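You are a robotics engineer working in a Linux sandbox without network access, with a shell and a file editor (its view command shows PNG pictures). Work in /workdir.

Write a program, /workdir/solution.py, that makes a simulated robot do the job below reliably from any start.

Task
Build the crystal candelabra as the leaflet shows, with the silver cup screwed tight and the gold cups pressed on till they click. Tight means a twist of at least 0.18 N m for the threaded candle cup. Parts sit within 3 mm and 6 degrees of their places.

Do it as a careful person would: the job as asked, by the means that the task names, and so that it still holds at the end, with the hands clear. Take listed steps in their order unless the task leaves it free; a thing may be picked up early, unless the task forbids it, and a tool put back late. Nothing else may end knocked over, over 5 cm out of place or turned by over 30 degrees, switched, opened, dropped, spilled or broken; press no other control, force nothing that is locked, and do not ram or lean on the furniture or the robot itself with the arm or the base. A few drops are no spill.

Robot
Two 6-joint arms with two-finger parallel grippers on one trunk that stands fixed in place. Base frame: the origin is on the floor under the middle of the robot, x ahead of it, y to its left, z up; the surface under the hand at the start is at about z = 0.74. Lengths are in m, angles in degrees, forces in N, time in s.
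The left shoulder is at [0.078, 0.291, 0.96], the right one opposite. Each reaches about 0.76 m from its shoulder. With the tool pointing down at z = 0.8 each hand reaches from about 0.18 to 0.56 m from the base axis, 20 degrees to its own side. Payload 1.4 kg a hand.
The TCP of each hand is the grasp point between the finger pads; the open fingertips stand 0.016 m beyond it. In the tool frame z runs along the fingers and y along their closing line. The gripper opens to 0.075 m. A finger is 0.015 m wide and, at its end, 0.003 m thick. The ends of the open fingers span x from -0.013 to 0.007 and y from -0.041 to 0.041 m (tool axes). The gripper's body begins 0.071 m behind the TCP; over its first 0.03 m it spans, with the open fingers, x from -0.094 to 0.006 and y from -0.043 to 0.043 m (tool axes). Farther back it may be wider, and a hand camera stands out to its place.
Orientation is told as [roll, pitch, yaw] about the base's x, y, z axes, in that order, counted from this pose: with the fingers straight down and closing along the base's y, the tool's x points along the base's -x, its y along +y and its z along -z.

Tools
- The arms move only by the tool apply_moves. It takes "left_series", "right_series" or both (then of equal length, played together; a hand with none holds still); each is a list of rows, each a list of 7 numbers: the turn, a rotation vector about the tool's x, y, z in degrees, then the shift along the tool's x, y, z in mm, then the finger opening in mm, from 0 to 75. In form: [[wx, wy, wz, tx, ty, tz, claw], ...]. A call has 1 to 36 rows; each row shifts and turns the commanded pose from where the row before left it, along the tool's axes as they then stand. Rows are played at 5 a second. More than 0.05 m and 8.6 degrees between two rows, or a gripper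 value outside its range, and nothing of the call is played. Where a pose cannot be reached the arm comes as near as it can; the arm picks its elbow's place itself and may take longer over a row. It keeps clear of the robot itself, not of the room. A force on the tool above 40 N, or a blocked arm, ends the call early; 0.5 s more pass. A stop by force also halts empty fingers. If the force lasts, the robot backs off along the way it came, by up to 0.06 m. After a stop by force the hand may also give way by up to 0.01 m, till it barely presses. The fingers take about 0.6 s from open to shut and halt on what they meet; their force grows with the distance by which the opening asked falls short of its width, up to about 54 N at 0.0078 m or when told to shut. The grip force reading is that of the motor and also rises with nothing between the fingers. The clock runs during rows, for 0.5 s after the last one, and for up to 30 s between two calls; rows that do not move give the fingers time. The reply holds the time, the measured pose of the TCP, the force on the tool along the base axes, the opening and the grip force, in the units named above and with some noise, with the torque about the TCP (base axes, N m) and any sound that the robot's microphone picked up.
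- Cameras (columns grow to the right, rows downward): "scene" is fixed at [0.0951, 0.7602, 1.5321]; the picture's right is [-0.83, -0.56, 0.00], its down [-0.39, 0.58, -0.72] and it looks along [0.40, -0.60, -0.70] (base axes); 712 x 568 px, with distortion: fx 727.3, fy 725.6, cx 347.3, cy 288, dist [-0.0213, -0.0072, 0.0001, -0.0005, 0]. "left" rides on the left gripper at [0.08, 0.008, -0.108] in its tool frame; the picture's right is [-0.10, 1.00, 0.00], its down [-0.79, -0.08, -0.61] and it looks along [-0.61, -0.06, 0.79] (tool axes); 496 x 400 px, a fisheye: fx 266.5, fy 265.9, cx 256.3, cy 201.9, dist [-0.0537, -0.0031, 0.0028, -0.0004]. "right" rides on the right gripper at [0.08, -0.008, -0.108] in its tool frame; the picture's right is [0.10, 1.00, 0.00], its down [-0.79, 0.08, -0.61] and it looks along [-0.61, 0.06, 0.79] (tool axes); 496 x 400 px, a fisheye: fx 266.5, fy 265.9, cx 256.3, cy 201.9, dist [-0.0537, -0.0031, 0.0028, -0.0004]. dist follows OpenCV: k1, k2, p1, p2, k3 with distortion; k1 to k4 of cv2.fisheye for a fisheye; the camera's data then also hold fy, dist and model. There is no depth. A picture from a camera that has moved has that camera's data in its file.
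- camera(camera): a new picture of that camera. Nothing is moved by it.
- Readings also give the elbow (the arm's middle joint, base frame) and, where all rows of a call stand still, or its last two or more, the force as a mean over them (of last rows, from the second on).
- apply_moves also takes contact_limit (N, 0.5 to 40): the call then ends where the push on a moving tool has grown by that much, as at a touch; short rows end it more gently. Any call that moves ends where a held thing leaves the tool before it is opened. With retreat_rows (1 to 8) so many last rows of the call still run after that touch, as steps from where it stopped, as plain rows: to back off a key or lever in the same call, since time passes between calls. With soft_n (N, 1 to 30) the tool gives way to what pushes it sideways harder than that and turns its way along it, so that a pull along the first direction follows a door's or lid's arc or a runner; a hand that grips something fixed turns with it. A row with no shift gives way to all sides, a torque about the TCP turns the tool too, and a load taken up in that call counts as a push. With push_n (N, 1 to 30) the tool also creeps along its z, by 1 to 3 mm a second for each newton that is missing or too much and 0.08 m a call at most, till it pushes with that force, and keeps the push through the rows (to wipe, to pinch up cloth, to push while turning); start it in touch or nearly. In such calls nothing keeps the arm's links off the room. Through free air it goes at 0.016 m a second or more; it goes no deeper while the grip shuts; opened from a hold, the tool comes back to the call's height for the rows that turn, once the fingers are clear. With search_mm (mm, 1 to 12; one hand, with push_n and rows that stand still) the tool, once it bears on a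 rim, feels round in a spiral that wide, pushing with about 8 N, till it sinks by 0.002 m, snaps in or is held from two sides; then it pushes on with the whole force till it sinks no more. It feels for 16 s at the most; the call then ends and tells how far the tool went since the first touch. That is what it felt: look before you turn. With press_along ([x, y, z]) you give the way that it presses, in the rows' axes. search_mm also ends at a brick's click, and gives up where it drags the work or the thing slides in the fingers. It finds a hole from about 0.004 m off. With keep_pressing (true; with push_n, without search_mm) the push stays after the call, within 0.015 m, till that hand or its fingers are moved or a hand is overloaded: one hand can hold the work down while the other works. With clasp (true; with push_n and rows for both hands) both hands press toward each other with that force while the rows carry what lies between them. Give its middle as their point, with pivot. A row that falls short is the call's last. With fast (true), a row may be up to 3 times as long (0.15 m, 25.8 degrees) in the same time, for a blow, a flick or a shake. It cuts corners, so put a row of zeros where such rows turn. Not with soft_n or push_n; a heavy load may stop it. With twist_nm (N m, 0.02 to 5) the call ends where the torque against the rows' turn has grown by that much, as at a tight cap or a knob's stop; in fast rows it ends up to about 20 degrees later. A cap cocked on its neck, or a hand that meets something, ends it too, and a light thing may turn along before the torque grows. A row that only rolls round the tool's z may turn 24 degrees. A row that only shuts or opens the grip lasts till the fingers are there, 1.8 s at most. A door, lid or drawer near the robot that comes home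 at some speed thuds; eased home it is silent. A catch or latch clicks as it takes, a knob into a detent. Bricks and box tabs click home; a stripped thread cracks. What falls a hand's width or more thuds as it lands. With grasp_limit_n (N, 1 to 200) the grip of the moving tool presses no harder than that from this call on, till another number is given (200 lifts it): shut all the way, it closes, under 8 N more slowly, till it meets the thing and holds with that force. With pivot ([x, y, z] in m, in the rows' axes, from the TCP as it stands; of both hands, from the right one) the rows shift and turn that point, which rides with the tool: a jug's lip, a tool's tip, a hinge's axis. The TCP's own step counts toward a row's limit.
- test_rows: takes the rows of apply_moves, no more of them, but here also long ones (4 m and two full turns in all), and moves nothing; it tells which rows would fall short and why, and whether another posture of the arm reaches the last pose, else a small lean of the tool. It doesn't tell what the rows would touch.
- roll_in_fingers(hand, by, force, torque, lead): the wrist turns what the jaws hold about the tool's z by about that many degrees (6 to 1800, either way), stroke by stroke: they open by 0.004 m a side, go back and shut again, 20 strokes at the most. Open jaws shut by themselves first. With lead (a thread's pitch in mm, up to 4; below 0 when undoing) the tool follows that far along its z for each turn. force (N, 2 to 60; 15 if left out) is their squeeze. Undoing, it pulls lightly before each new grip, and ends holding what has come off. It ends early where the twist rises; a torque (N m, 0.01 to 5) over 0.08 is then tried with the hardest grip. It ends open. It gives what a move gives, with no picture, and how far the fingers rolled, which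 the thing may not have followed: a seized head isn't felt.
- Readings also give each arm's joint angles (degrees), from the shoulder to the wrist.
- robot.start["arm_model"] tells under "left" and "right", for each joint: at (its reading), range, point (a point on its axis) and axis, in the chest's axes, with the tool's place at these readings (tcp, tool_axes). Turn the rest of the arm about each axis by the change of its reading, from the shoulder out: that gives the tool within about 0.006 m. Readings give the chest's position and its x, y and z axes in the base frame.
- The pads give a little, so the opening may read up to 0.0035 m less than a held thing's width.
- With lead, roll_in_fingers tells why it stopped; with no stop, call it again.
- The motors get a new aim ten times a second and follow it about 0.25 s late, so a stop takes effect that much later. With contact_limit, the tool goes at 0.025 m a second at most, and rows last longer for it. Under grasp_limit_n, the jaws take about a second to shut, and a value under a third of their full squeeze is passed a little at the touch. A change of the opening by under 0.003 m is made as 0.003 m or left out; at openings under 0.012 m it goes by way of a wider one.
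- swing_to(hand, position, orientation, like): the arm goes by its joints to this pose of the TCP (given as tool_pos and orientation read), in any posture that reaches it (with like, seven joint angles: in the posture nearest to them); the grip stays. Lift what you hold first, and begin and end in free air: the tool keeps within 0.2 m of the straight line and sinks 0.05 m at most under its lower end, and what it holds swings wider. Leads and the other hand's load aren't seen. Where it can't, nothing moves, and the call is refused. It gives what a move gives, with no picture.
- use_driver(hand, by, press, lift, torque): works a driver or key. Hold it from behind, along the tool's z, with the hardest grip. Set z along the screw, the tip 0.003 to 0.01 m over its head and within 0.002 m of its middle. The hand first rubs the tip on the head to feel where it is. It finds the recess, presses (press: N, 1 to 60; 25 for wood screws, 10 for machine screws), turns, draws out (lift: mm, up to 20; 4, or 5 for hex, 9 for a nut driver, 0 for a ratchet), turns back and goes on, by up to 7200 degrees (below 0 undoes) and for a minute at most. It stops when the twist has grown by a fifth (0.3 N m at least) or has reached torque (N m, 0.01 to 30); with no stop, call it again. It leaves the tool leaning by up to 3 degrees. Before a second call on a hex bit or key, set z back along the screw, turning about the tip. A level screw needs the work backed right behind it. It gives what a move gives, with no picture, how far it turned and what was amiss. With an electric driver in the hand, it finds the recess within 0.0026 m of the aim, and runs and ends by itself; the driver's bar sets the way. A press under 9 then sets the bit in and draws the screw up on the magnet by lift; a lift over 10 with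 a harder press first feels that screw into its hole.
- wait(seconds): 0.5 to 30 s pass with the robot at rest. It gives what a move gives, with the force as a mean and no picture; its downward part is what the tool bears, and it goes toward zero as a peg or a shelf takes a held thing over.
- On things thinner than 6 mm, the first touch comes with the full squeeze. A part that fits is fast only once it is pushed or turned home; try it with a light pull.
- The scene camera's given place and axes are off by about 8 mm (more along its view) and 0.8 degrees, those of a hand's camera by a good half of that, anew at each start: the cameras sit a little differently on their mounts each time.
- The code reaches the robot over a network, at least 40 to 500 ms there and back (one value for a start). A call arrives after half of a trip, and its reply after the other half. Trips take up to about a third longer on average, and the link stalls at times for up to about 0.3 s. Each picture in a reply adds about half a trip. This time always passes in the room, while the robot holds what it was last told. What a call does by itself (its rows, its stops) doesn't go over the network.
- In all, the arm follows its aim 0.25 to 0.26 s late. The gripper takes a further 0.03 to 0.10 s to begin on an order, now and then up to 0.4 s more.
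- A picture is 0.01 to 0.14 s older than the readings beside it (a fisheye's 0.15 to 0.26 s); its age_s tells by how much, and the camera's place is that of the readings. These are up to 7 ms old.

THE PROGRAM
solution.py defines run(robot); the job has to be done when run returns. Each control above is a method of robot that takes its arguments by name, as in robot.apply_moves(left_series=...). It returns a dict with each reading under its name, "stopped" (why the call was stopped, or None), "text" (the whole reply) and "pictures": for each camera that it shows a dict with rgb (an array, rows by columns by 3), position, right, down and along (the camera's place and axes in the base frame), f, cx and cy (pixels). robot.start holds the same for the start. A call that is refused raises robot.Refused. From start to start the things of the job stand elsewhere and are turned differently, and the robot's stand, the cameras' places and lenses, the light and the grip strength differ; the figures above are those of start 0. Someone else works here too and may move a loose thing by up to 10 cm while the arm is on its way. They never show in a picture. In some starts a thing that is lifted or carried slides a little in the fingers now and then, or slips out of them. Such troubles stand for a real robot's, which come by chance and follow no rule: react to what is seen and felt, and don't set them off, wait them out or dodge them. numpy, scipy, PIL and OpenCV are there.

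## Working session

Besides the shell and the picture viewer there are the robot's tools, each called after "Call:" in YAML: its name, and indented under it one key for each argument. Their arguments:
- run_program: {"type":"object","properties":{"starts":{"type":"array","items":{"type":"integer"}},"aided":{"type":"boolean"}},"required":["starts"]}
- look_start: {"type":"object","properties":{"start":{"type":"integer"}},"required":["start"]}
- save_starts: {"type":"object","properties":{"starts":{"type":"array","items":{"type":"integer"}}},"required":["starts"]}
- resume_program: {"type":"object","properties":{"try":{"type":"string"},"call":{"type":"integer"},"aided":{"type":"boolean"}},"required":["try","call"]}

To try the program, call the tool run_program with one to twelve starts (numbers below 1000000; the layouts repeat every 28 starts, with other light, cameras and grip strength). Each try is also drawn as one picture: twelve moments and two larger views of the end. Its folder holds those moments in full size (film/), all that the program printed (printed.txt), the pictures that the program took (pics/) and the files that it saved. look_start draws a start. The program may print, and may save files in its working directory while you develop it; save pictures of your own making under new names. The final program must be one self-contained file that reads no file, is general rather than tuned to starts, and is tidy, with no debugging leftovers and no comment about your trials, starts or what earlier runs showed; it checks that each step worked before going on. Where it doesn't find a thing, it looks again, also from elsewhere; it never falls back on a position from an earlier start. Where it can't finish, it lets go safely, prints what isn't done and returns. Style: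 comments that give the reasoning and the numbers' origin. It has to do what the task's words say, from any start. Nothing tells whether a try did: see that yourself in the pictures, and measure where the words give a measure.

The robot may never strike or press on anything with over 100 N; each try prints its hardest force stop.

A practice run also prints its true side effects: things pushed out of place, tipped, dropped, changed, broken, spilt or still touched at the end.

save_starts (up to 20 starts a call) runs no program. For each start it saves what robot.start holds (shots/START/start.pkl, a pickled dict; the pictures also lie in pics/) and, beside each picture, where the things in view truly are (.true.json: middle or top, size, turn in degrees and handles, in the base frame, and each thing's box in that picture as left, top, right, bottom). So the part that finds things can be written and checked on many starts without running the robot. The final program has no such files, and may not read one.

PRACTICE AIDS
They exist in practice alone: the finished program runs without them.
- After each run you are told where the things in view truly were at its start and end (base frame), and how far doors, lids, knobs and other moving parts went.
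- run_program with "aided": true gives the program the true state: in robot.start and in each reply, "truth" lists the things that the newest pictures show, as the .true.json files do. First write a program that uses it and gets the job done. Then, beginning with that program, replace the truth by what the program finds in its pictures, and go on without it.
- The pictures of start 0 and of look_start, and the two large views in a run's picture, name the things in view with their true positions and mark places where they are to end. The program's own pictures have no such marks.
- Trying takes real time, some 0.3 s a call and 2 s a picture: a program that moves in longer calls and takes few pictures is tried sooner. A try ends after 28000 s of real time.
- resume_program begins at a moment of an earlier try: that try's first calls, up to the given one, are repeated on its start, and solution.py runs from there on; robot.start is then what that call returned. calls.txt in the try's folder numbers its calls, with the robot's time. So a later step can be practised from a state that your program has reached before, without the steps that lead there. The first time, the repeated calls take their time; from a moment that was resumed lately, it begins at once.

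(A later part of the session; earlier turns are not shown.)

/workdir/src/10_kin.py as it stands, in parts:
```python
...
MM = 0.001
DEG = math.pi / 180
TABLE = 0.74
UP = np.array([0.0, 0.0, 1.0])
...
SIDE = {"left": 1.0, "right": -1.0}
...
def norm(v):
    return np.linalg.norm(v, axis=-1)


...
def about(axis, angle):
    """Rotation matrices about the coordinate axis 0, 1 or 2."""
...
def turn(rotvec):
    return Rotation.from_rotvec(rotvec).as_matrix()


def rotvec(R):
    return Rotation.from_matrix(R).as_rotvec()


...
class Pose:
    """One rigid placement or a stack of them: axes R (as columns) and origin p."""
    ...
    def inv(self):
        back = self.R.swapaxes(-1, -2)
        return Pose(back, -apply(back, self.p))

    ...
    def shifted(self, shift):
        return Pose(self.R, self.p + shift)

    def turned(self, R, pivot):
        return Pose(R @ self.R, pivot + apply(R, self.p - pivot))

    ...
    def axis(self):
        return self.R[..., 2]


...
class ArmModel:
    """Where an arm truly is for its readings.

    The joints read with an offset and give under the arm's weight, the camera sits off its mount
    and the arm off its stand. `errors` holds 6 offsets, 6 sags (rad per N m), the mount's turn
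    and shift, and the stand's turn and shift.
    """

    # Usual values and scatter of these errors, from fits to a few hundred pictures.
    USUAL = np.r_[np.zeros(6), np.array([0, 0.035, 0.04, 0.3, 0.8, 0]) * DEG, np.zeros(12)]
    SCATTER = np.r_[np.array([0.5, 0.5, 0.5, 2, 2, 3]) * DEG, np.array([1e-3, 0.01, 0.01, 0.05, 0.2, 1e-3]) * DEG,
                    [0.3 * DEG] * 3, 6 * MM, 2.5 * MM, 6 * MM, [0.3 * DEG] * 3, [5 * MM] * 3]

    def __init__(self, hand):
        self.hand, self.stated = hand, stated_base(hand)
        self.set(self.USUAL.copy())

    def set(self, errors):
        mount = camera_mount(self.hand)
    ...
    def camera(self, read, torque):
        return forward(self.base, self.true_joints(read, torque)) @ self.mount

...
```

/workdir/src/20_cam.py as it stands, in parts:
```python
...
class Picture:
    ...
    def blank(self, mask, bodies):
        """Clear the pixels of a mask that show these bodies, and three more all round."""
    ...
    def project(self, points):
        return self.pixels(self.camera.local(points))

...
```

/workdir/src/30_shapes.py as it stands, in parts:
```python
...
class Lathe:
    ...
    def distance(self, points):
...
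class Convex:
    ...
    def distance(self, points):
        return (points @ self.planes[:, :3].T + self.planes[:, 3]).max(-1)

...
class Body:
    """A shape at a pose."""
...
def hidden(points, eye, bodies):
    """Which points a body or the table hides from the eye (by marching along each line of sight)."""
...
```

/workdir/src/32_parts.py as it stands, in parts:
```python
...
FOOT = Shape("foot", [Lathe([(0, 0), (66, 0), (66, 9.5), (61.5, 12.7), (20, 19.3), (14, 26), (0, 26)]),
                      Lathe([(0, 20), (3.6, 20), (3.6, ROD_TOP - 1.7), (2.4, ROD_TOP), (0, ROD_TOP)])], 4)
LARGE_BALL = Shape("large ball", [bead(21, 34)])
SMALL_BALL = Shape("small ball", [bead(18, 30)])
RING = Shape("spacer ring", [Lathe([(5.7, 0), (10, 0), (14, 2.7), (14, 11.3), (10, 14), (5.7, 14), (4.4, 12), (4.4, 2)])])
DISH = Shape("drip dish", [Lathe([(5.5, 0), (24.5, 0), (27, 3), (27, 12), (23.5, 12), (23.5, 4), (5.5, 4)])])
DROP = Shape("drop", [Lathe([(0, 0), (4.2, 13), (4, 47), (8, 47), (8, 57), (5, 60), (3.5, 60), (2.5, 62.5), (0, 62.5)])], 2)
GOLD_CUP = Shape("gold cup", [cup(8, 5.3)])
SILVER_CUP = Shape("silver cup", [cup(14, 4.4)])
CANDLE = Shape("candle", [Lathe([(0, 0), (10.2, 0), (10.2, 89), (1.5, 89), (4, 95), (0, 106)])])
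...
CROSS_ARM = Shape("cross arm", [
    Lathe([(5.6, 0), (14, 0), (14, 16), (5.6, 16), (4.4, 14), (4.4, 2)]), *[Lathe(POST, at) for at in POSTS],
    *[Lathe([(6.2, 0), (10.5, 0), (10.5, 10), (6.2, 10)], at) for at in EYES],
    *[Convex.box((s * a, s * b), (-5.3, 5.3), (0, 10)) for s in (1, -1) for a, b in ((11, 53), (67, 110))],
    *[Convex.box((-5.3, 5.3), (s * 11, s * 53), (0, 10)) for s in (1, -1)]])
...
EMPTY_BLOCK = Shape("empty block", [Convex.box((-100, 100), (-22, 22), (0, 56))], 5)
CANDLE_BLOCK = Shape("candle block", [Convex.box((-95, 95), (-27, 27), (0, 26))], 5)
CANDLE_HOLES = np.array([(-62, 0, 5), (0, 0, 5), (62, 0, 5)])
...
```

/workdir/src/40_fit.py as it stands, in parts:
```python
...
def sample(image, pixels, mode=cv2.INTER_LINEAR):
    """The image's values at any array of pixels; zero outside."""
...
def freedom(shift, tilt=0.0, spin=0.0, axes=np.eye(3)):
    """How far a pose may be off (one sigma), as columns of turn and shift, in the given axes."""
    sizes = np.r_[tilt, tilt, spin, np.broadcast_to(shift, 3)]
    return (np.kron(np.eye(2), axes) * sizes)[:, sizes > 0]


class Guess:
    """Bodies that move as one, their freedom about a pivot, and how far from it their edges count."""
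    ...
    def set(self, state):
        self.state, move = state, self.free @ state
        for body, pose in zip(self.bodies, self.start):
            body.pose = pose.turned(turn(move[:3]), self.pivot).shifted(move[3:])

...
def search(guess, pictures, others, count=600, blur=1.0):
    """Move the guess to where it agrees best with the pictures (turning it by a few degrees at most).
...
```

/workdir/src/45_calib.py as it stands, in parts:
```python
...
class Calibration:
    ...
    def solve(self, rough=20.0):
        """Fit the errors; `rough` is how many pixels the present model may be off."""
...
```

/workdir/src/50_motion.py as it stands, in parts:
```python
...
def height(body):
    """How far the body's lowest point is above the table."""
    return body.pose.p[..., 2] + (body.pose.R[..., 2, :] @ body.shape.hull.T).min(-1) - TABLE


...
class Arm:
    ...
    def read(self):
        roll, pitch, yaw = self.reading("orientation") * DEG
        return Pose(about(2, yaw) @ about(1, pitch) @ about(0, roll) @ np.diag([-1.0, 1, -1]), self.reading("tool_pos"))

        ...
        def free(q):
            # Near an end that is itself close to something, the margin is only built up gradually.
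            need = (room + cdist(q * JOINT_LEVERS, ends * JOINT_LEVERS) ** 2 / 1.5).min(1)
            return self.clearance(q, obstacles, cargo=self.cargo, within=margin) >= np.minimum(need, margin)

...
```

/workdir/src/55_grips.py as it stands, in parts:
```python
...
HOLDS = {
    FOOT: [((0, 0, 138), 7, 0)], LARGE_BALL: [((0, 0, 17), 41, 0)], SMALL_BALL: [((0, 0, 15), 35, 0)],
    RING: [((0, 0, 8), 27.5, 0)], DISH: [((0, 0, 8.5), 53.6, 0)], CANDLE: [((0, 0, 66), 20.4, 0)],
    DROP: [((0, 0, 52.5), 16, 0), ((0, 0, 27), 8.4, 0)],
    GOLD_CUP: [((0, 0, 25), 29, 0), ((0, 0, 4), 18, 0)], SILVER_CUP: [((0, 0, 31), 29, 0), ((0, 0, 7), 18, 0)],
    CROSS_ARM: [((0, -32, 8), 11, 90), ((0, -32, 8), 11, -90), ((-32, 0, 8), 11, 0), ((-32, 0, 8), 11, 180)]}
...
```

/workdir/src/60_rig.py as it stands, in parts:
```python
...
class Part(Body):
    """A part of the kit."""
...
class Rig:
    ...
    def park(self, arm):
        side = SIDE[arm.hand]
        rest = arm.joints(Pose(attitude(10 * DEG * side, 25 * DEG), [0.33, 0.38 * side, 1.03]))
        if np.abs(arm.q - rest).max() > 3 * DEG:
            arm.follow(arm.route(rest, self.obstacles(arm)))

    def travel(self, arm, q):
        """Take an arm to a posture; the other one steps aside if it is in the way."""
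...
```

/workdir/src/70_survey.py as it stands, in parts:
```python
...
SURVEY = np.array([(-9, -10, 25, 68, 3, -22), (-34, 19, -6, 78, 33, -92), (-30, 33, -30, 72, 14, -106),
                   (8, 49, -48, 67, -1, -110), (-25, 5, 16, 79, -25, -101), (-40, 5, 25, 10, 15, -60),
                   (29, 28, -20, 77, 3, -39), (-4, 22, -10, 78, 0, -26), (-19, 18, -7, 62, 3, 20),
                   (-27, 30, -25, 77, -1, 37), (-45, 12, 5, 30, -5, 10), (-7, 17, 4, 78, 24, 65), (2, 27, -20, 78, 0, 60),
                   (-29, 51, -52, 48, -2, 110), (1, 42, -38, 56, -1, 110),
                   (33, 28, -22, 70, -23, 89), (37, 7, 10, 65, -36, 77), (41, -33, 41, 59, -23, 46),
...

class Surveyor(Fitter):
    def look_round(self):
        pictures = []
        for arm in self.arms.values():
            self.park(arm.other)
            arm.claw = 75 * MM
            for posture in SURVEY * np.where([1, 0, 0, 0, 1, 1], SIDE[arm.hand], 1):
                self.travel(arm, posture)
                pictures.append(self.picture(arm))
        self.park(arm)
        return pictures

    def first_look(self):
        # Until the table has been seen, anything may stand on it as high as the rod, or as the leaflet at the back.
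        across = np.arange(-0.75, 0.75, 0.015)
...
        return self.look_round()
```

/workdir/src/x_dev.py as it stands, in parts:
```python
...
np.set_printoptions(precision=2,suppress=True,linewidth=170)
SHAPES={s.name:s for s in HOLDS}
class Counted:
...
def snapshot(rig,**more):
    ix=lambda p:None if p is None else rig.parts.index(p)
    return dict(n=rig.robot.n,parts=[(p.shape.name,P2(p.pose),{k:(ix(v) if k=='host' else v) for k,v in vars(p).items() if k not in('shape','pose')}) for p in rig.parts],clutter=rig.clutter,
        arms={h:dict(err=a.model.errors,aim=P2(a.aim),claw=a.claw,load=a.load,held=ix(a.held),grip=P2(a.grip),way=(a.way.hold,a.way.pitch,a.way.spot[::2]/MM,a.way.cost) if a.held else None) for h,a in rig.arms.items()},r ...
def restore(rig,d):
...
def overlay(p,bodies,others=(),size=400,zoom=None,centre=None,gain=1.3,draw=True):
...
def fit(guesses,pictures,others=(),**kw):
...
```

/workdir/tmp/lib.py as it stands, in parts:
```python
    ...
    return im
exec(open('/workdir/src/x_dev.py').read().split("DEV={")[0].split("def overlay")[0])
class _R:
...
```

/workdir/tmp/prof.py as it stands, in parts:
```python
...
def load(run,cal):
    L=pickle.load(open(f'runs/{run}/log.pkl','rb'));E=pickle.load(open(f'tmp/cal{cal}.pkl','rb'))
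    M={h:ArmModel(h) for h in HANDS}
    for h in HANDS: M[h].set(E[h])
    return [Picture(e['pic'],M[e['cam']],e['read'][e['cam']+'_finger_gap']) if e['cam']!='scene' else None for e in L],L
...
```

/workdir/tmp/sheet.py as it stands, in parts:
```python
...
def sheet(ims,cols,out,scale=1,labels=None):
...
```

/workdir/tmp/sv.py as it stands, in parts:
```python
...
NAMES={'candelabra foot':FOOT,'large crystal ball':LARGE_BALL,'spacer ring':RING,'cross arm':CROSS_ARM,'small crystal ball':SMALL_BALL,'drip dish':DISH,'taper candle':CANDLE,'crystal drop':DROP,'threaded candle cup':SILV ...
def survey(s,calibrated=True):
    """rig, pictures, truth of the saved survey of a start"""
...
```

```bash
cd /workdir; cat > src/47_chart.py <<'E'

# ======================================================================================
# Finding things on the table
# ======================================================================================

OBLONG = (CROSS_ARM, EMPTY_BLOCK, CANDLE_BLOCK)
# The colours of things, the main one first, as `tints` gives them (red over green, green over blue).
GOLD, DULL_GOLD, WOOD, GREY = (0.26, 0.77), (0.16, 0.45), (0.31, 0.4), (0, 0)
COLOURS = {FOOT: [GOLD], CROSS_ARM: [GOLD, DULL_GOLD], RING: [DULL_GOLD, GOLD], GOLD_CUP: [DULL_GOLD, GOLD],
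           EMPTY_BLOCK: [WOOD], CANDLE_BLOCK: [WOOD], DISH: [GREY], LARGE_BALL: [GREY], SILVER_CUP: [(0.12, 0.03)],
           SMALL_BALL: [(0.44, -0.12)], DROP: [(0.28, -0.44), (0.12, -0.2), GOLD, DULL_GOLD], CANDLE: [(0.3, -0.05)]}


def grid(*axes):
    return np.stack(np.meshgrid(*axes, indexing="ij"), -1)


def disc(radius):
    return cv2.getStructuringElement(cv2.MORPH_ELLIPSE, (2 * radius + 1, 2 * radius + 1))


def tints(picture):
    """Per pixel: brightness, red over green, green over blue (logarithms) and edge strength, less those of the mat."""
    mix = np.array([[1 / 3, 1 / 3, 1 / 3], [1, -1, 0], [0, 1, -1]], np.float32)
    logs = np.log(cv2.GaussianBlur(picture.rgb.astype(np.float32), (0, 0), 0.7) + 8) @ mix.T
    slope = np.sqrt(sum((cv2.Scharr(logs, cv2.CV_32F, *d) ** 2).sum(2) for d in ((1, 0), (0, 1)))) / 32
    values = np.dstack([logs, cv2.GaussianBlur(slope, (0, 0), 1.5)])
    # Most of what lies in the arms' reach is bare mat.
    pixels = picture.project(grid(np.arange(0.25, 0.65, 0.01), np.arange(-0.55, 0.55, 0.01), [TABLE]))
    shown = sample(picture.free, pixels, cv2.INTER_NEAREST) > 0
    return values - np.median(sample(values, pixels[shown]) if shown.sum() > 50 else values[picture.free > 0], 0)


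def oddness(values):
    """How little such tints look like the mat or a shadow on it: from 1 on, something is there."""
    return np.maximum.reduce([values[..., 3] / 0.035, norm(values[..., 1:3]) / 0.2, values[..., 0] / 0.6])


def resting(shape, tilt, yaw):
    """The pose in which a shape rests on the table with its middle over the origin."""
    R = about(2, yaw) @ about(1, tilt)
    return Pose(R, np.r_[-(R @ shape.middle)[:2], TABLE - (shape.hull @ R[2]).min()])


class Chart:
    """The table from above, as most of the pictures that look past the known bodies agree on it.

    Each cell holds the tints there and the slant of the lines of sight (x and y per height).
    """

    CELL, LEVEL = 2 * MM, TABLE + 8 * MM
    CELLS = grid(np.arange(0.14, 0.86, CELL), np.arange(-0.7, 0.7, CELL), [LEVEL])[:, :, 0]

    def __init__(self, pictures, known):
        self.pictures = pictures
        layers = np.full((len(pictures),) + self.CELLS.shape[:2] + (6,), np.nan, np.float16)
        for layer, picture in zip(layers, pictures):
            way = picture.camera.p - self.CELLS
            steep = norm(way[..., :2]) < 1.4 * way[..., 2]
            pixels = picture.project(self.CELLS[steep])
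            shown = sample(picture.blank(picture.free.copy(), known + picture.others), pixels, cv2.INTER_NEAREST)
            values = np.c_[sample(tints(picture), pixels), way[steep][:, :2] / way[steep][:, 2:]]
            layer[steep] = np.where(shown[:, None], values, np.nan)
        layers.sort(0)
        middle = np.maximum(np.isfinite(layers[..., 0]).sum(0) - 1, 0) // 2
        self.values = np.nan_to_num(np.take_along_axis(layers, middle[None, :, :, None], 0)[0].astype(np.float32))

    def footprint(self, body):
        """The cells under a body that stands over the origin, on a square round it."""
        half = int(body.shape.radius / self.CELL) + 7
        mask = np.zeros((2 * half + 1, 2 * half + 1), np.uint8)
        for solid in body.shape.solids:
            dots = (body.pose @ solid.creases[0])[:, 1::-1] / self.CELL + half
            cv2.fillConvexPoly(mask, cv2.convexHull((dots * 4).astype(np.int32)), 1, shift=2)
        return mask

    def erase(self, body):
        near = norm(self.CELLS - body.middle) < body.shape.radius + 12 * MM
        near[near] = body.distance(self.CELLS[near]) < 12 * MM
        self.values[near, :4] = 0

    def seeds(self, shape, tilt, count):
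        """The likeliest places of a shape that rests with this tilt: how likely, and the poses worth trying there."""
        odd = np.clip(oddness(self.values), 0, 1)
        alike = np.exp(-0.5 * (norm(self.values[:, :, None, 1:3] - COLOURS[shape]) / 0.13) ** 2) * odd[..., None]
        # Its main colour has to be near, and it is no piece of something much wider than itself.
        evidence = np.minimum(alike.max(2), cv2.dilate(alike[..., 0], disc(11)))
        if shape not in OBLONG and shape is not FOOT:
            evidence *= 1 - cv2.dilate(cv2.erode((odd > 0.6).astype(np.uint8), disc(19)), disc(21))
        yaws = np.arange(0, 180, 5) if shape in OBLONG else np.arange(0, 360, 20) if tilt % 180 else [0]
        bodies, maps = [Body(shape, resting(shape, tilt * DEG, yaw * DEG)) for yaw in yaws], []
        for inside in map(self.footprint, bodies):
            beside = cv2.dilate(inside, disc(6)) - cv2.dilate(inside, disc(3))
            maps.append(cv2.filter2D(evidence, -1, inside / inside.sum() - 0.8 * beside / beside.sum()))
        maps, seeds = np.array(maps), []
        best = maps.max(0)
        # What stands higher than the chart's level shows too far from the cameras.
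        places = self.CELLS[..., :2] + self.values[..., 4:] * (min(bodies[0].middle[2], TABLE + 30 * MM) - self.LEVEL)
        while len(seeds) < count and best.max() > 0.12:
            apart = norm(self.CELLS - self.CELLS[np.unravel_index(best.argmax(), best.shape)])
            near, at = maps[:, apart < 9 * MM], places[apart < 9 * MM]
            good = np.nonzero(near.max(1) >= (1 if shape in OBLONG else 0.75) * near.max())[0]
            seeds.append((best.max(), [bodies[k].pose.shifted(np.r_[at[near[k].argmax()], 0]) for k in good]))
            best[apart < max(28 * MM, 0.6 * shape.radius)] = 0
        return seeds

    def clutter(self):
        """Surface dots of whatever else stands on the mat, as high as no two pictures show the mat behind it."""
        odd = cv2.morphologyEx((oddness(self.values) > 1).astype(np.uint8), cv2.MORPH_OPEN, disc(3))
        odd = ndimage.binary_fill_holes(odd & (self.CELLS[..., 0] > 0.27))[::4, ::4]  # the mat's front edge is nearer
        heights = np.arange(2, 320, 8) * MM
        points = (self.CELLS[::4, ::4] * [1, 1, 0])[:, :, None] + UP * (TABLE + heights[:, None])
        through = np.zeros((odd.sum(), len(heights)))
        for picture in self.pictures:
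            bare = picture.blank(picture.free & (oddness(tints(picture)) < 0.6), picture.others)
            below = points[odd][..., 2] < picture.camera.p[2] - 0.03
            through += below * sample(cv2.erode(bare, disc(1)), picture.project(points[odd]), cv2.INTER_NEAREST)
        solid = np.zeros(points.shape[:3], bool)
        solid[odd] = np.logical_and.accumulate(through < 2, 1)
        return points[solid & ~ndimage.binary_erosion(solid, border_value=1)]


def best_views(body, pictures, others, count):
    """The pictures that show most of a body."""
    dots = body.dots()[::max(1, len(body.shape.dots) // 24)]
    worth = []
    for picture in pictures:
        shown = dots[sample(picture.free, picture.project(dots), cv2.INTER_NEAREST) > 0]
        if len(shown):
            shown = shown[~hidden(shown + UP * 8 * MM, picture.camera.p, others + picture.others)]
        worth.append(len(shown) / norm(picture.camera.p - body.middle) ** 2)
    return [pictures[k] for k in np.argsort(worth)[::-1][:count] if worth[k] > 0]


def on_table(body, shift, spin, rise=0.0):
    """A guess for a body that may have been shifted and turned on the table."""
    upright = body.shape not in OBLONG and abs(body.pose.axis[2]) > 0.99
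    return Guess([body], freedom([shift, shift, rise], 0, 0 if upright else spin))


def try_poses(shape, poses, pictures, others, rise=0.0):
    """Fit a shape from the most promising of these poses; returns the best guess, with its score."""
    views = best_views(Body(shape, poses[0]), pictures, others, 8)
    shift, spin = (10 * MM, 3 * DEG) if shape in OBLONG else (4 * MM, 9 * DEG)
    guesses = [on_table(Body(shape, pose), shift, spin, rise) for pose in poses]
    if len(guesses) > 4:
        guesses = sorted(guesses, key=lambda guess: -search(guess, views[:5], others, 200, 1.5))[:4]
    for k, rough in enumerate(guesses):
        search(rough, views, others, 600, 1.5)
        guesses[k] = on_table(rough.bodies[0], 2 * MM, spin / 2, rise)
        search(guesses[k], views, others, 200)
        fit([guesses[k]], views, others)
    return max(guesses, key=lambda guess: guess.score)
E
python3 - <<'E'
s=open('/workdir/src/70_survey.py').read()
s=s[:s.index("class Surveyor")]+'''# What is to be found, large things first, and the tilts (degrees) in which each can rest, the usual one first.
LARGE = {FOOT: 1, CROSS_ARM: 1, EMPTY_BLOCK: 1, CANDLE_BLOCK: 1}
SMALL = {DISH: 3, SMALL_BALL: 1, LARGE_BALL: 2, DROP: 4, RING: 1, GOLD_CUP: 2, SILVER_CUP: 1}
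RESTS = {FOOT: (0,), CROSS_ARM: (0,), EMPTY_BLOCK: (0,), CANDLE_BLOCK: (0,), DISH: (0, 180), SMALL_BALL: (0, 81, 47),
         LARGE_BALL: (0, 75, 43), DROP: (84.5,), RING: (0, 90), GOLD_CUP: (90, 0, 180), SILVER_CUP: (90, 0, 180),
         CANDLE: (90, 0)}
# A fit that is right scores 0.3 to 0.8, one to the wrong thing seldom over 0.2.
SURE, LIKELY = 0.28, 0.2


class Surveyor(Fitter):
    def look_round(self):
        pictures = []
        for arm in self.arms.values():
            self.park(arm.other)
            arm.claw = 75 * MM
            for posture in SURVEY * np.where([1, 0, 0, 0, 1, 1], SIDE[arm.hand], 1):
                self.travel(arm, posture)
                pictures.append(self.picture(arm))
        self.park(arm)
        return pictures

    def first_look(self):
        # Until the table has been seen, anything may stand on it as high as the rod, or as the leaflet at the back.
        across = np.arange(-0.75, 0.75, 0.015)
        self.clutter = np.r_[grid(np.arange(0.2, 0.71, 0.015), across, [0.915]).reshape(-1, 3),
                             grid([0.70], across, np.arange(0.93, 1.1, 0.015)).reshape(-1, 3)]
        return self.look_round()

    def count(self, shape):
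        return sum(part.shape is shape for part in self.parts)

    def find(self, chart, shape, count, tilts, rise=0.0):
        """Add up to `count` things of a shape that the chart shows; returns the doubtful guesses that are left over."""
        guesses = []
        for tilt in tilts:
            for strength, poses in chart.seeds(shape, tilt, count + 3):
                guesses.append(try_poses(shape, poses, chart.pictures, self.parts, rise))
                guesses[-1].strength = strength
        guesses.sort(key=lambda guess: -guess.score)
        print(shape.name, [f"{g.score:.2f}/{g.strength:.2f}" for g in guesses])
        doubtful = []
        for guess in guesses:
            body = guess.bodies[0]
            if all(part.distance(body.dots()).min() > -2.5 * MM for part in self.parts):
                if count and guess.score > LIKELY:
                    self.parts.append(Part(shape, body.pose))
                    chart.erase(body)
                    count -= 1
                else:
                    doubtful.append(guess)
        return doubtful

    def level(self, pictures):
        """Turn and lift the arms' frame so that the things found stand on a level table at its stated height."""
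        parts = [part for part in self.parts if part.shape is not CANDLE]
        places, heights = np.array([part.middle for part in parts]), np.array([height(part) for part in parts])
        middle = places.mean(0)
        slopes = np.c_[places[:, 1] - middle[1], middle[0] - places[:, 0], np.ones(len(parts))]
        *tilt, lift = np.linalg.solve(slopes.T @ slopes + np.diag([0.003, 0.003, 0]), -slopes.T @ heights)
        move = Pose(np.eye(3), np.zeros(3)).turned(turn(np.r_[tilt, 0]), middle).shifted(UP * lift)
        for arm in self.arms.values():
            base = move @ arm.model.base
            arm.model.set(np.r_[arm.model.errors[:18], rotvec(base.R), base.p - arm.model.stated.p])
        for picture in pictures:
            picture.camera, picture.tool = move @ picture.camera, move @ picture.tool
            picture.others = [Body(body.shape, move @ body.pose) for body in picture.others]
        for part in self.parts:
            part.pose = part.pose.shifted(move @ part.middle - part.middle)

    def take_stock(self, pictures):
        """Find the whole kit, and what else is in the way."""
        for counts, rise in ((LARGE, 4 * MM), (SMALL, 1.5 * MM)):
            chart = Chart(pictures, self.parts)
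            for shape, count in counts.items():
                self.find(chart, shape, count, RESTS[shape][:1], rise)
            self.level(pictures)
            for block in [part for part in self.parts if part.shape is CANDLE_BLOCK and not self.count(CANDLE)]:
                self.parts += [Part(CANDLE, block.pose @ Pose(np.eye(3), hole * MM)) for hole in CANDLE_HOLES]
        for part in self.parts:
            part.pose = part.pose.shifted(UP * (5 * MM * (part.shape is CANDLE) - height(part)))
            others = self.others(part)
            guess = on_table(part, 1.5 * MM, 2 * DEG)
            fit([guess], best_views(part, pictures, others, 8), others)
            part.score = guess.score
        chart = Chart(pictures, self.parts)
        for part in self.parts:
            chart.erase(part)
        self.clutter = chart.clutter()
'''
open('/workdir/src/70_survey.py','w').write(s)
s=open('/workdir/src/x_dev.py').read()
s=s.replace("SHAPES={s.name:s for s in HOLDS}","SHAPES={s.name:s for s in COLOURS}")
open('/workdir/src/x_dev.py','w').write(s)
E
cd tmp; mkdir -p worlds; cat > stock.py <<'E'
from sv import *
import io,contextlib
for s in map(int,sys.argv[1:]):
    rig,P,T=survey(s);t0=time.time();out=io.StringIO()
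    with contextlib.redirect_stdout(out): rig.take_stock(P)
    open(f'worlds/{s}.txt','w').write(out.getvalue())
    A,B=[],[]
    for p in rig.parts:
        d=[(norm(np.array(t['centre'])[:2]-p.middle[:2]),k) for k,t in enumerate(T) if NAMES[t['name']] is p.shape]
        if d and min(d)[0]<.025: A.append(p.middle);B.append(T[min(d)[1]]['centre'])
    A,B=np.array(A),np.array(B);R=Rotation.align_vectors(B-B.mean(0),A-A.mean(0))[0].as_matrix();res=(A-A.mean(0))@R.T-(B-B.mean(0))
    print('start',s,len(rig.parts),'matched',len(A),'t',round(time.time()-t0),'shift',(B-A).mean(0)/MM,'rot',rotvec(R)/DEG,'res',np.abs(res).max(0)/MM,'clutter',len(rig.clutter))
    print('  ',' '.join(f'{p.shape.name[:4]}{p.score:.2f}'.replace('0.','.') for p in rig.parts))
    print('  ',[(a.model.errors[18:21]/DEG,a.model.errors[21:]/MM) for a in rig.arms.values()].__repr__().replace('array',''))
    pickle.dump(snapshot(rig),open(f'worlds/{s}.pkl','wb'))
E
export OMP_NUM_THREADS=1 OPENBLAS_NUM_THREADS=1; python3 stock.py 0 2 3 4 5 > c1.txt & python3 stock.py 6 7 9 12 22 > c2.txt; wait; cat c1.txt c2.txt | tr -d "'"; grep -h cup worlds/*.txt | tr -d "'"
```

```text
start 0 21 matched 17 t 35 shift [ 3.97  6.02 -0.13] rot [-0.01 -0.    0.71] res [1.33 0.7  0.39] clutter 8229
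   foot.55 cros.52 empt.61 cand.84 cand.55 cand.59 cand.61 drip.58 drip.55 drip.53 smal.47 larg.42 larg.38 drop.39 drop.37 drop.32 drop.30 spac.49 gold.38 gold.37 silv.30
   [(([-0.02, -1.08, -0.18]), ([-9.56, -1.37, -3.  ])), (([ 0.22, -1.25, -0.04]), ([ 2.23,  0.63, -6.44]))]
start 2 21 matched 17 t 33 shift [ 1.84  2.05 -0.13] rot [-0.01  0.04  0.3 ] res [0.89 1.15 0.32] clutter 8066
   foot.60 cros.56 empt.63 cand.81 cand.60 cand.59 cand.63 drip.54 drip.54 drip.52 smal.50 larg.39 larg.38 drop.39 drop.34 drop.34 drop.33 spac.59 gold.38 gold.34 silv.21
   [(([ 0.02, -1.17, -0.12]), ([-8.45, -1.1 , -3.76])), (([ 0.06, -0.92, -0.08]), ([ 1.9 ,  0.71, -7.56]))]
start 3 21 matched 16 t 35 shift [ 4.38  8.04 -0.1 ] rot [-0.02  0.01  0.64] res [0.84 0.8  0.25] clutter 8733
   foot.42 cros.57 empt.64 cand.66 cand.47 cand.48 cand.49 drip.47 drip.43 drip.43 smal.46 larg.42 larg.41 drop.40 drop.40 drop.38 drop.38 spac.40 gold.35 gold.27 silv.25
   [(([ 0.23, -0.85, -0.01]), ([-4.73, -0.8 , -4.21])), (([ 0.16, -1.58, -0.02]), ([-2.85, -0.4 , -6.35]))]
start 4 21 matched 16 t 36 shift [13.16 -1.15 -0.1 ] rot [0.01 0.03 0.12] res [0.42 1.26 0.36] clutter 8446
   foot.57 cros.56 empt.64 cand.75 cand.55 cand.56 cand.56 drip.57 drip.52 drip.48 smal.56 larg.47 larg.41 drop.40 drop.38 drop.38 drop.34 spac.50 gold.37 gold.34 silv.26
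   [(([-0.39, -1.17, -0.09]), ([-2.25,  0.44, -6.22])), (([ 0.05, -1.16,  0.14]), ([-4.98,  0.58, -5.45]))]
start 5 21 matched 16 t 36 shift [ 8.51 -0.54 -0.1 ] rot [-0.02 -0.02  0.1 ] res [0.9  0.6  0.24] clutter 7939
   foot.55 cros.51 empt.64 cand.79 cand.57 cand.56 cand.60 drip.52 drip.52 drip.48 smal.40 larg.39 larg.39 drop.30 drop.30 drop.29 drop.29 spac.45 gold.37 gold.28 silv.32
   [(([-0.08, -1.2 , -0.02]), ([-2.7 , -3.19, -4.28])), (([ 0.08, -0.89,  0.04]), ([-3.64,  3.12, -6.11]))]
start 6 21 matched 16 t 35 shift [ 7.18 -4.12 -0.1 ] rot [-0.03  0.02 -0.42] res [0.78 0.96 0.33] clutter 10957
   foot.62 cros.56 empt.70 cand.78 cand.62 cand.63 cand.58 drip.57 drip.57 drip.51 smal.53 larg.46 larg.45 drop.43 drop.43 drop.37 drop.37 spac.53 gold.38 gold.37 silv.29
   [(([-0.  , -1.22,  0.18]), ([ 5.95, -0.7 , -5.24])), (([ 0.01, -0.74,  0.16]), ([-11.91,   0.96,  -1.35]))]
start 7 21 matched 17 t 34 shift [10.01 -0.28 -0.13] rot [-0.    0.01 -0.16] res [1.06 1.62 0.36] clutter 8952
   foot.61 cros.56 empt.64 cand.80 cand.55 cand.59 cand.58 drip.54 drip.52 drip.50 smal.47 larg.43 larg.35 drop.35 drop.33 drop.34 drop.32 spac.47 gold.37 gold.37 silv.31
   [(([ 0.11, -1.21,  0.1 ]), ([-2.73,  0.06, -8.58])), (([ 0.  , -1.85, -0.02]), ([-6.84, -0.22, -6.55]))]
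start 9 20 matched 15 t 36 shift [ 6.39  2.08 -0.11] rot [-0.02 -0.04  0.42] res [0.88 1.63 0.27] clutter 10924
   foot.62 cros.56 empt.60 cand.84 cand.61 cand.59 cand.62 drip.62 drip.56 smal.41 larg.35 larg.34 drop.35 drop.34 drop.35 drop.33 spac.54 gold.41 gold.36 silv.39
   [(([-0.05, -0.95, -0.12]), ([-8.23, -1.33, -1.68])), (([ 0.15, -1.33, -0.05]), ([ 1.04,  0.79, -6.96]))]
start 12 21 matched 15 t 37 shift [18.54 -3.18 -0.11] rot [-0.03  0.   -0.24] res [1.53 1.4  0.33] clutter 6279
   foot.62 cros.53 empt.65 cand.77 cand.60 cand.58 cand.60 drip.49 drip.45 drip.19 smal.51 larg.39 larg.36 drop.42 drop.39 drop.39 drop.32 spac.55 gold.40 gold.33 silv.32
   [(([-0.01, -1.39, -0.09]), ([-1.76, -0.69, -8.81])), (([ 0.18, -1.78,  0.21]), ([-8.24,  0.35, -5.93]))]
start 22 20 matched 16 t 35 shift [ 6.92  0.68 -0.1 ] rot [-0.01  0.02 -0.06] res [1.83 0.63 0.25] clutter 9439
   foot.59 cros.54 empt.59 cand.78 cand.59 cand.57 cand.60 drip.53 drip.52 drip.49 smal.45 larg.40 larg.36 drop.32 drop.32 drop.32 drop.31 spac.54 gold.36 gold.35
   [(([-0.13, -0.95, -0.07]), ([-1.09,  1.94, -4.38])), (([ 0.2 , -0.54,  0.11]), ([-3.3 , -2.17, -6.27]))]
gold cup [0.38/0.61, 0.38/0.63, 0.23/0.36, 0.18/0.47, 0.16/0.39]
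silver cup [0.30/0.64, 0.19/0.54, 0.17/0.46, 0.11/0.47]
gold cup [0.40/0.60, 0.35/0.65, 0.15/0.23, 0.09/0.33, 0.06/0.12]
silver cup [0.32/0.67, 0.23/0.47, 0.12/0.48, 0.10/0.44]
gold cup [0.39/0.55, 0.34/0.63, 0.20/0.38, 0.16/0.43, 0.10/0.38]
silver cup [0.21/0.45, 0.17/0.48, 0.16/0.67, 0.10/0.44]
gold cup [0.36/0.62, 0.35/0.56, 0.17/0.49, 0.15/0.43, 0.11/0.62]
silver cup [0.15/0.47, 0.12/0.65, 0.11/0.45, 0.09/0.45]
gold cup [0.35/0.58, 0.27/0.59, 0.23/0.29, 0.17/0.44, 0.17/0.48]
silver cup [0.25/0.67, 0.17/0.60, 0.17/0.55, 0.11/0.57]
gold cup [0.37/0.59, 0.34/0.49, 0.15/0.20, 0.14/0.59, 0.06/0.13]
silver cup [0.29/0.64, 0.17/0.51, 0.14/0.46, 0.11/0.51]
gold cup [0.37/0.61, 0.28/0.55, 0.17/0.52, 0.16/0.49, 0.13/0.61]
silver cup [0.31/0.66, 0.16/0.46, 0.16/0.51, 0.15/0.50]
gold cup [0.38/0.64, 0.37/0.56, 0.15/0.14, 0.15/0.13, 0.14/0.53]
silver cup [0.29/0.64, 0.20/0.52, 0.19/0.49, 0.14/0.50]
gold cup [0.37/0.56, 0.37/0.62, 0.19/0.18, 0.15/0.12, 0.10/0.13]
silver cup [0.31/0.68, 0.18/0.48, 0.17/0.52, 0.11/0.50]
gold cup [0.41/0.59, 0.36/0.62, 0.20/0.43, 0.16/0.39, 0.14/0.66]
silver cup [0.39/0.64, 0.18/0.46, 0.16/0.47, 0.13/0.49]
```

```bash
cd /workdir/tmp; cat >> sv.py <<'E'
def world(s,cls=None,pictures=True):
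    """levelled rig of a start after take_stock, with its pictures"""
    d=pickle.load(open(f'/workdir/tmp/worlds/{s}.pkl','rb'));rig=(cls or Surveyor)(_R(d['reading']))
    if not pictures: restore(rig,d);return rig
    r0,P,T=survey(s);restore(rig,d)
    X=rig.arms['left'].model.base@r0.arms['left'].model.base.inv()
    for p in P: p.camera,p.tool=X@p.camera,X@p.tool
    return rig,P,T
E
cat > t.py <<'E'
from sv import *
ims=[]
for s,sh in ((2,SILVER_CUP),(22,SILVER_CUP),(3,SILVER_CUP),(9,DISH),(12,DISH)):
    rig,P,T=world(s);rig.parts=[p for p in rig.parts if p.shape is not SILVER_CUP or sh is DISH]
    if s==12: rig.parts=[p for p in rig.parts if p.score>.2]
    ch=Chart(P,rig.parts)
    for p in rig.parts: ch.erase(p)
    st,poses=ch.seeds(sh,RESTS[sh][0],1)[0];g=try_poses(sh,poses,P,rig.parts,1.5*MM);b=g.bodies[0];print(s,st,g.score,b.middle,height(b)/MM,len(poses))
    ims+=[overlay(p,[b],rig.parts,size=240) for p in best_views(b,P,rig.parts,6)]
sheet(ims,6,'a.png')
E
rm -f a.png; python3 t.py; grep dish worlds/9.txt worlds/12.txt
```

```text
2 0.6711237413468734 0.15984935657045665 [ 0.75 -0.33  0.75] -1.2832746233695236 18
22 0.6533103010245498 0.28143266806129624 [ 0.29 -0.1   0.76] 0.8458214201441105 18
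3 0.6656426713566888 0.24226846483748643 [0.26 0.02 0.75] -0.5951681754154947 18
9 0.6163335199755379 0.5660546824374265 [ 0.46 -0.28  0.75] 0.4805957936130367 1
12 0.5961941336674899 0.20365248243833012 [0.82 0.64 0.75] -0.44157676424427805 1
worlds/9.txt:drip dish ['0.62/0.64', '0.56/0.62', '0.15/0.73', '0.13/0.90', '0.09/0.76', '0.08/0.61']
worlds/12.txt:drip dish ['0.47/0.63', '0.42/0.66', '0.20/0.59', '0.17/0.83', '0.13/0.92', '0.10/0.77']
```

View /workdir/tmp/a.png

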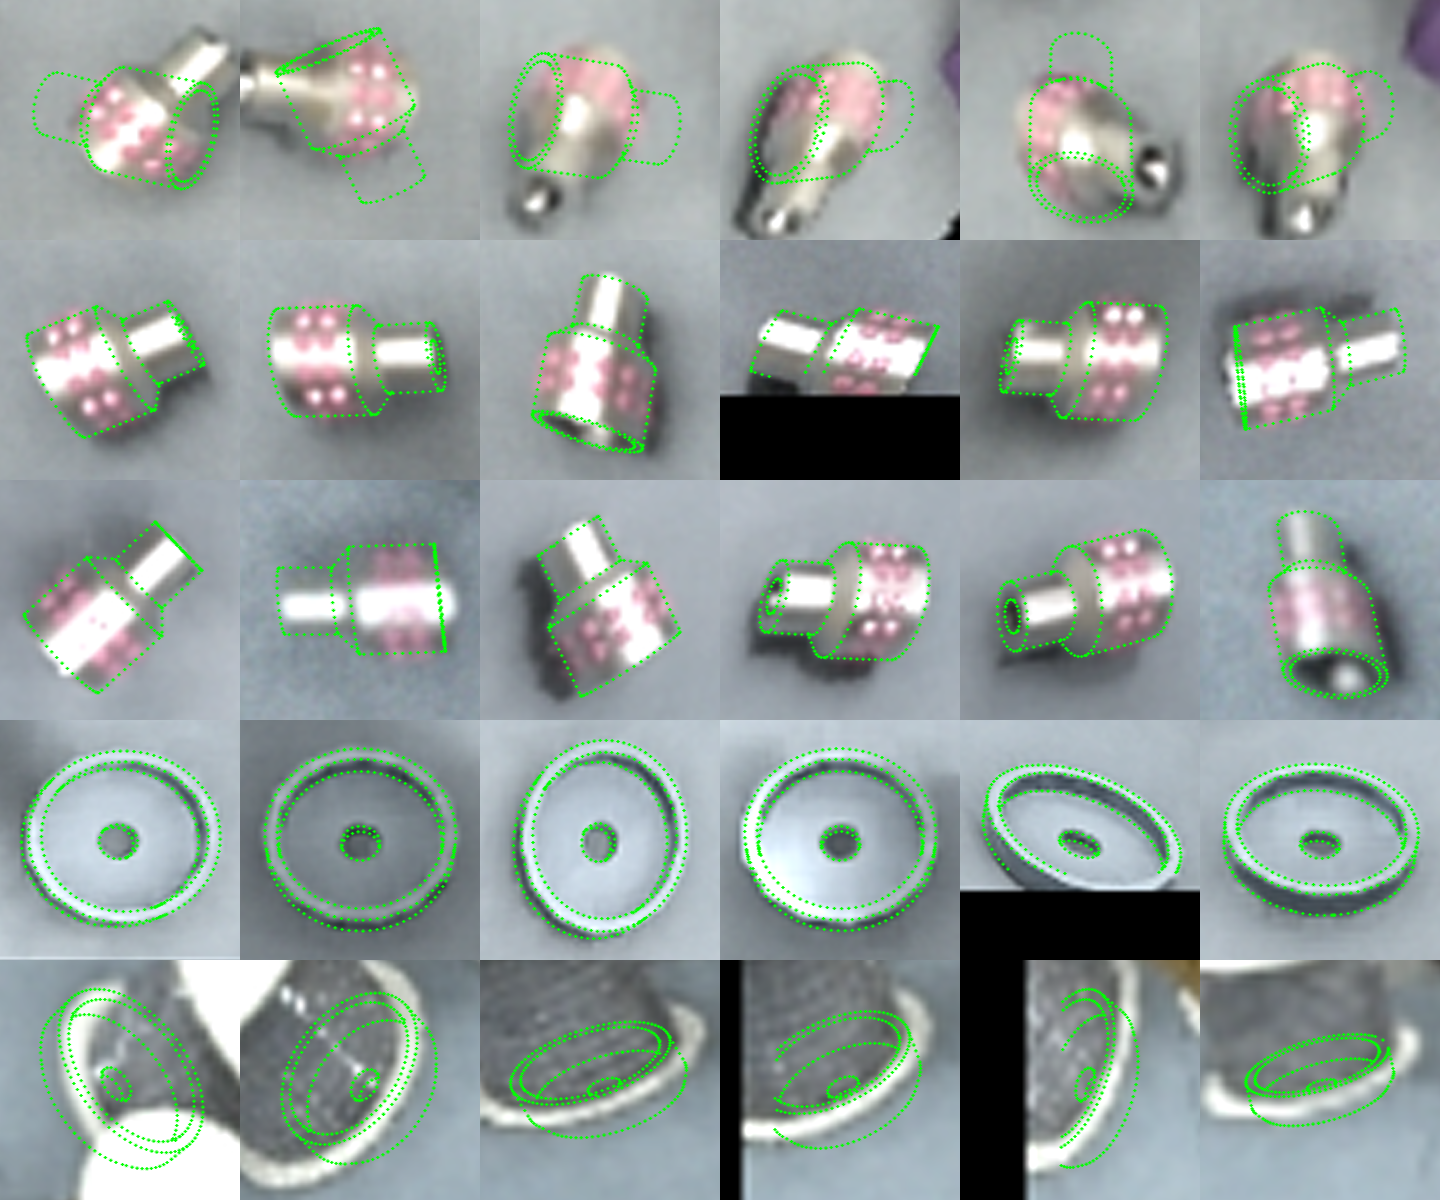

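```bash
cd /workdir; python3 - <<'E'
s=open('src/47_chart.py').read()
s=s.replace("""    shift, spin = (10 * MM, 3 * DEG) if shape in OBLONG else (4 * MM, 9 * DEG)
    guesses = [on_table(Body(shape, pose), shift, spin, rise) for pose in poses]
    if len(guesses) > 4:
        guesses = sorted(guesses, key=lambda guess: -search(guess, views[:5], others, 200, 1.5))[:4]
""","""    shift, spin = (9 * MM, 3 * DEG) if shape in OBLONG else (5 * MM, 7 * DEG)
    guesses = [on_table(Body(shape, pose), shift, spin, max(rise - 1.5 * MM, 0)) for pose in poses]
    if len(guesses) > 5:
        guesses = sorted(guesses, key=lambda guess: -search(guess, views[:5], others, 400, 1.5))[:5]
""")
s=s.replace("""        best = maps.max(0)
""","""        best = maps.max(0) * (np.hypot(self.CELLS[..., 0] - 0.06, np.abs(self.CELLS[..., 1]) - 0.3) < 0.77)  # in reach
""")
open('src/47_chart.py','w').write(s)
s=open('src/70_survey.py').read()
s=s.replace("SMALL = {DISH: 3, SMALL_BALL: 1, LARGE_BALL: 2,","SMALL = {SMALL_BALL: 1, LARGE_BALL: 2, DISH: 3,")
a=s.index("    def find(");b=s.index("    def level(")
s=s[:a]+'''    def find(self, chart, shape, count, tilts, least, rise=0.0):
        """Add up to `count` things of a shape that the chart shows; returns the places that were in doubt."""
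        seeds = sorted((seed for tilt in tilts for seed in chart.seeds(shape, tilt, count + 3)), key=lambda s: -s[0])
        guesses = []
        for strength, poses in seeds:
            if sum(guess.score > SURE for guess in guesses) < count * len(tilts) + (shape in OBLONG) and strength > 0.5 * seeds[0][0]:
                guess = try_poses(shape, poses, chart.pictures, self.parts, rise)
                if all(norm(guess.centre - known.centre) > 5 * MM or len(tilts) > 1 for known in guesses):
                    guesses.append(guess)
                    guess.strength = strength
        print(shape.name, [f"{g.score:.2f}/{g.strength:.2f}" for g in guesses])
        doubts = []
        for guess in sorted(guesses, key=lambda guess: -guess.score - 0.3 * guess.strength):
            body = guess.bodies[0]
            if all(part.distance(body.dots()).min() > -2.5 * MM for part in self.parts):
                if count and guess.score > least:
                    self.parts.append(Part(shape, body.pose))
                    chart.erase(body)
                    count -= 1
                else:
                    doubts.append(body.middle)
        return doubts

'''+s[b:]
s=s.replace("""            for shape, count in counts.items():
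                self.find(chart, shape, count, RESTS[shape][:1], rise)
""","""            for least in (SURE, SURE, LIKELY):
                for shape, count in counts.items():
                    if missing := count - self.count(shape):
                        self.find(chart, shape, missing, RESTS[shape][:1], least, rise)
""")
open('src/70_survey.py','w').write(s)
s=open('src/10_kin.py').read()
s=s.replace("""    USUAL = np.r_[np.zeros(6), np.array([0, 0.035, 0.04, 0.3, 0.8, 0]) * DEG, np.zeros(12)]
""","""    USUAL = np.r_[np.zeros(6), np.array([0, 0.035, 0.04, 0.3, 0.8, 0]) * DEG, np.zeros(6),
                  0, -1.15 * DEG, 0, 4 * MM, 0, -5.5 * MM]
""")
open('src/10_kin.py','w').write(s)
E
cd tmp; export OMP_NUM_THREADS=1 OPENBLAS_NUM_THREADS=1; sed -i "/errors\[18:21\]/d" stock.py;  python3 stock.py 0 2 3 4 5 > c1.txt & python3 stock.py 6 7 9 12 22 > c2.txt; wait; cat c1.txt c2.txt | tr -d "'"; grep -h silver worlds/*.txt | tr -d "'"
```

```text
start 0 21 matched 16 t 30 shift [ 4.03  5.97 -0.11] rot [-0.01 -0.01  0.73] res [1.36 0.75 0.39] clutter 8209
   foot.55 cros.52 empt.61 cand.83 cand.56 cand.60 cand.62 smal.47 larg.42 larg.38 drip.58 drip.55 drip.53 drop.37 drop.30 drop.29 spac.49 gold.37 gold.38 silv.30 drop.30
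start 2 21 matched 18 t 45 shift [ 1.69  2.14 -0.15] rot [-0.01  0.06  0.29] res [1.01 1.32 0.31] clutter 8005
   foot.60 cros.56 empt.63 cand.80 cand.60 cand.59 cand.63 smal.50 larg.39 larg.38 drip.54 drip.52 drip.54 drop.38 drop.34 drop.33 drop.32 spac.59 gold.39 gold.34 silv.27
start 3 21 matched 16 t 63 shift [ 4.19  7.89 -0.1 ] rot [-0.02  0.01  0.66] res [0.85 1.36 0.24] clutter 8647
   foot.42 cros.57 empt.64 cand.66 cand.47 cand.48 cand.48 smal.46 larg.41 larg.42 drip.47 drip.43 drip.43 drop.39 drop.38 drop.35 spac.40 gold.36 drop.28 gold.27 silv.26
start 4 21 matched 16 t 44 shift [13.08 -1.19 -0.1 ] rot [0.   0.04 0.12] res [0.45 1.21 0.36] clutter 8271
   foot.57 cros.56 empt.65 cand.75 cand.55 cand.56 cand.57 smal.56 larg.47 larg.41 drip.57 drip.52 drip.48 drop.40 drop.38 drop.34 drop.32 spac.49 gold.37 gold.34 silv.26
start 5 21 matched 16 t 34 shift [ 8.54 -0.51 -0.1 ] rot [-0.02  0.01  0.09] res [0.97 0.92 0.27] clutter 7841
   foot.55 cros.51 empt.63 cand.78 cand.58 cand.56 cand.60 smal.40 larg.38 larg.37 drip.52 drip.52 drip.47 drop.29 drop.30 spac.46 gold.37 gold.29 silv.32 drop.28 drop.24
start 6 21 matched 16 t 25 shift [ 7.22 -4.12 -0.1 ] rot [-0.03  0.03 -0.39] res [1.22 1.02 0.35] clutter 11179
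   foot.61 cros.56 empt.69 cand.78 cand.62 cand.62 cand.58 smal.53 larg.46 larg.44 drip.57 drip.57 drip.51 drop.43 drop.37 drop.35 drop.30 spac.53 gold.38 gold.37 silv.29
start 7 21 matched 17 t 24 shift [10.09 -0.3  -0.13] rot [-0.01  0.01 -0.16] res [1.21 1.62 0.36] clutter 8735
   foot.61 cros.56 empt.65 cand.80 cand.56 cand.60 cand.58 smal.46 larg.42 larg.34 drip.54 drip.53 drip.50 drop.33 drop.33 drop.32 drop.30 spac.47 gold.37 gold.37 silv.31
start 9 20 matched 15 t 34 shift [ 6.71  2.   -0.11] rot [-0.02  0.02  0.45] res [0.6  1.67 0.27] clutter 10713
   foot.62 cros.56 empt.61 cand.84 cand.61 cand.60 cand.62 smal.39 larg.35 drip.62 drip.56 drip.55 drop.34 drop.32 drop.31 spac.54 gold.41 gold.36 silv.38 drop.28
start 12 21 matched 16 t 25 shift [18.32 -3.13 -0.1 ] rot [-0.03  0.02 -0.21] res [1.37 1.52 0.28] clutter 6282
   foot.62 cros.53 empt.65 cand.76 cand.60 cand.58 cand.60 smal.51 larg.39 larg.36 drip.52 drip.49 drip.45 drop.42 drop.39 drop.32 drop.32 spac.55 gold.40 gold.33 silv.32
start 22 21 matched 16 t 33 shift [ 6.73  0.86 -0.1 ] rot [-0.01  0.02 -0.01] res [1.75 1.68 0.35] clutter 9573
   foot.59 cros.54 empt.60 cand.77 cand.59 cand.57 cand.60 smal.44 larg.39 larg.36 drip.52 drip.53 drip.50 drop.31 drop.32 spac.54 gold.36 gold.35 silv.28 drop.26 drop.24
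silver cup [0.30/0.64]
silver cup [0.32/0.67]
silver cup [0.26/0.67, 0.21/0.45, 0.12/0.44, 0.15/0.44]
silver cup [0.26/0.67, 0.21/0.45, 0.12/0.44, 0.15/0.44]
silver cup [0.26/0.67, 0.21/0.45, 0.12/0.44, 0.15/0.44]
silver cup [0.28/0.65]
silver cup [0.25/0.67, 0.19/0.55, 0.15/0.43, 0.10/0.42]
silver cup [0.25/0.67, 0.19/0.55, 0.15/0.43, 0.10/0.42]
silver cup [0.25/0.67, 0.19/0.55, 0.15/0.43, 0.10/0.42]
silver cup [0.27/0.64, 0.14/0.46, 0.11/0.44]
silver cup [0.27/0.64, 0.14/0.46, 0.11/0.44]
silver cup [0.27/0.64, 0.14/0.46, 0.11/0.44]
silver cup [0.31/0.66]
silver cup [0.29/0.64]
silver cup [0.31/0.68]
silver cup [0.39/0.64]
```

```bash
cd /workdir/tmp; cat > t.py <<'E'
from sv import *
ims=[]
for s in (22,5):
    rig,P,T=world(s)
    for b in [p for p in rig.parts if p.shape is DROP and p.score<.29]:
        print(b.middle,b.score);ims+=[overlay(p,[b],rig.others(b),size=240) for p in best_views(b,P,rig.others(b),6)]
sheet(ims,6,'a.png')
E
rm -f a.png; python3 t.py; grep -E "drop|large" worlds/22.txt worlds/5.txt worlds/9.txt | tr -d "'"
```

```text
[ 0.39 -0.    0.75] 0.26368110117712656
[0.66 0.3  0.75] 0.23642267590392296
[0.44 0.23 0.75] 0.2878975113270796
[0.44 0.43 0.75] 0.27696027040345467
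[0.6  0.29 0.75] 0.24240624429952864
worlds/22.txt:large ball [0.40/0.71, 0.34/0.63]
worlds/22.txt:drop [0.23/0.69, 0.30/0.69, 0.30/0.68, 0.26/0.67]
worlds/22.txt:drop [0.23/0.69, 0.26/0.67]
worlds/22.txt:drop [0.23/0.69, 0.26/0.67]
worlds/5.txt:large ball [0.37/0.73, 0.39/0.69]
worlds/5.txt:drop [0.24/0.70, 0.30/0.68, 0.27/0.66, 0.30/0.64]
worlds/5.txt:drop [0.24/0.70, 0.27/0.66, 0.14/0.37]
worlds/5.txt:drop [0.24/0.70, 0.27/0.66, 0.14/0.37]
worlds/9.txt:large ball [0.35/0.66, 0.18/0.59, 0.06/0.55, 0.14/0.53]
worlds/9.txt:drop [0.32/0.68, 0.35/0.67, 0.30/0.66, 0.26/0.60]
worlds/9.txt:large ball [0.18/0.59, 0.06/0.55, 0.07/0.47]
worlds/9.txt:drop [0.26/0.60, 0.15/0.45]
worlds/9.txt:large ball [0.18/0.59, 0.06/0.55, 0.07/0.47]
worlds/9.txt:drop [0.26/0.60, 0.15/0.45]
```

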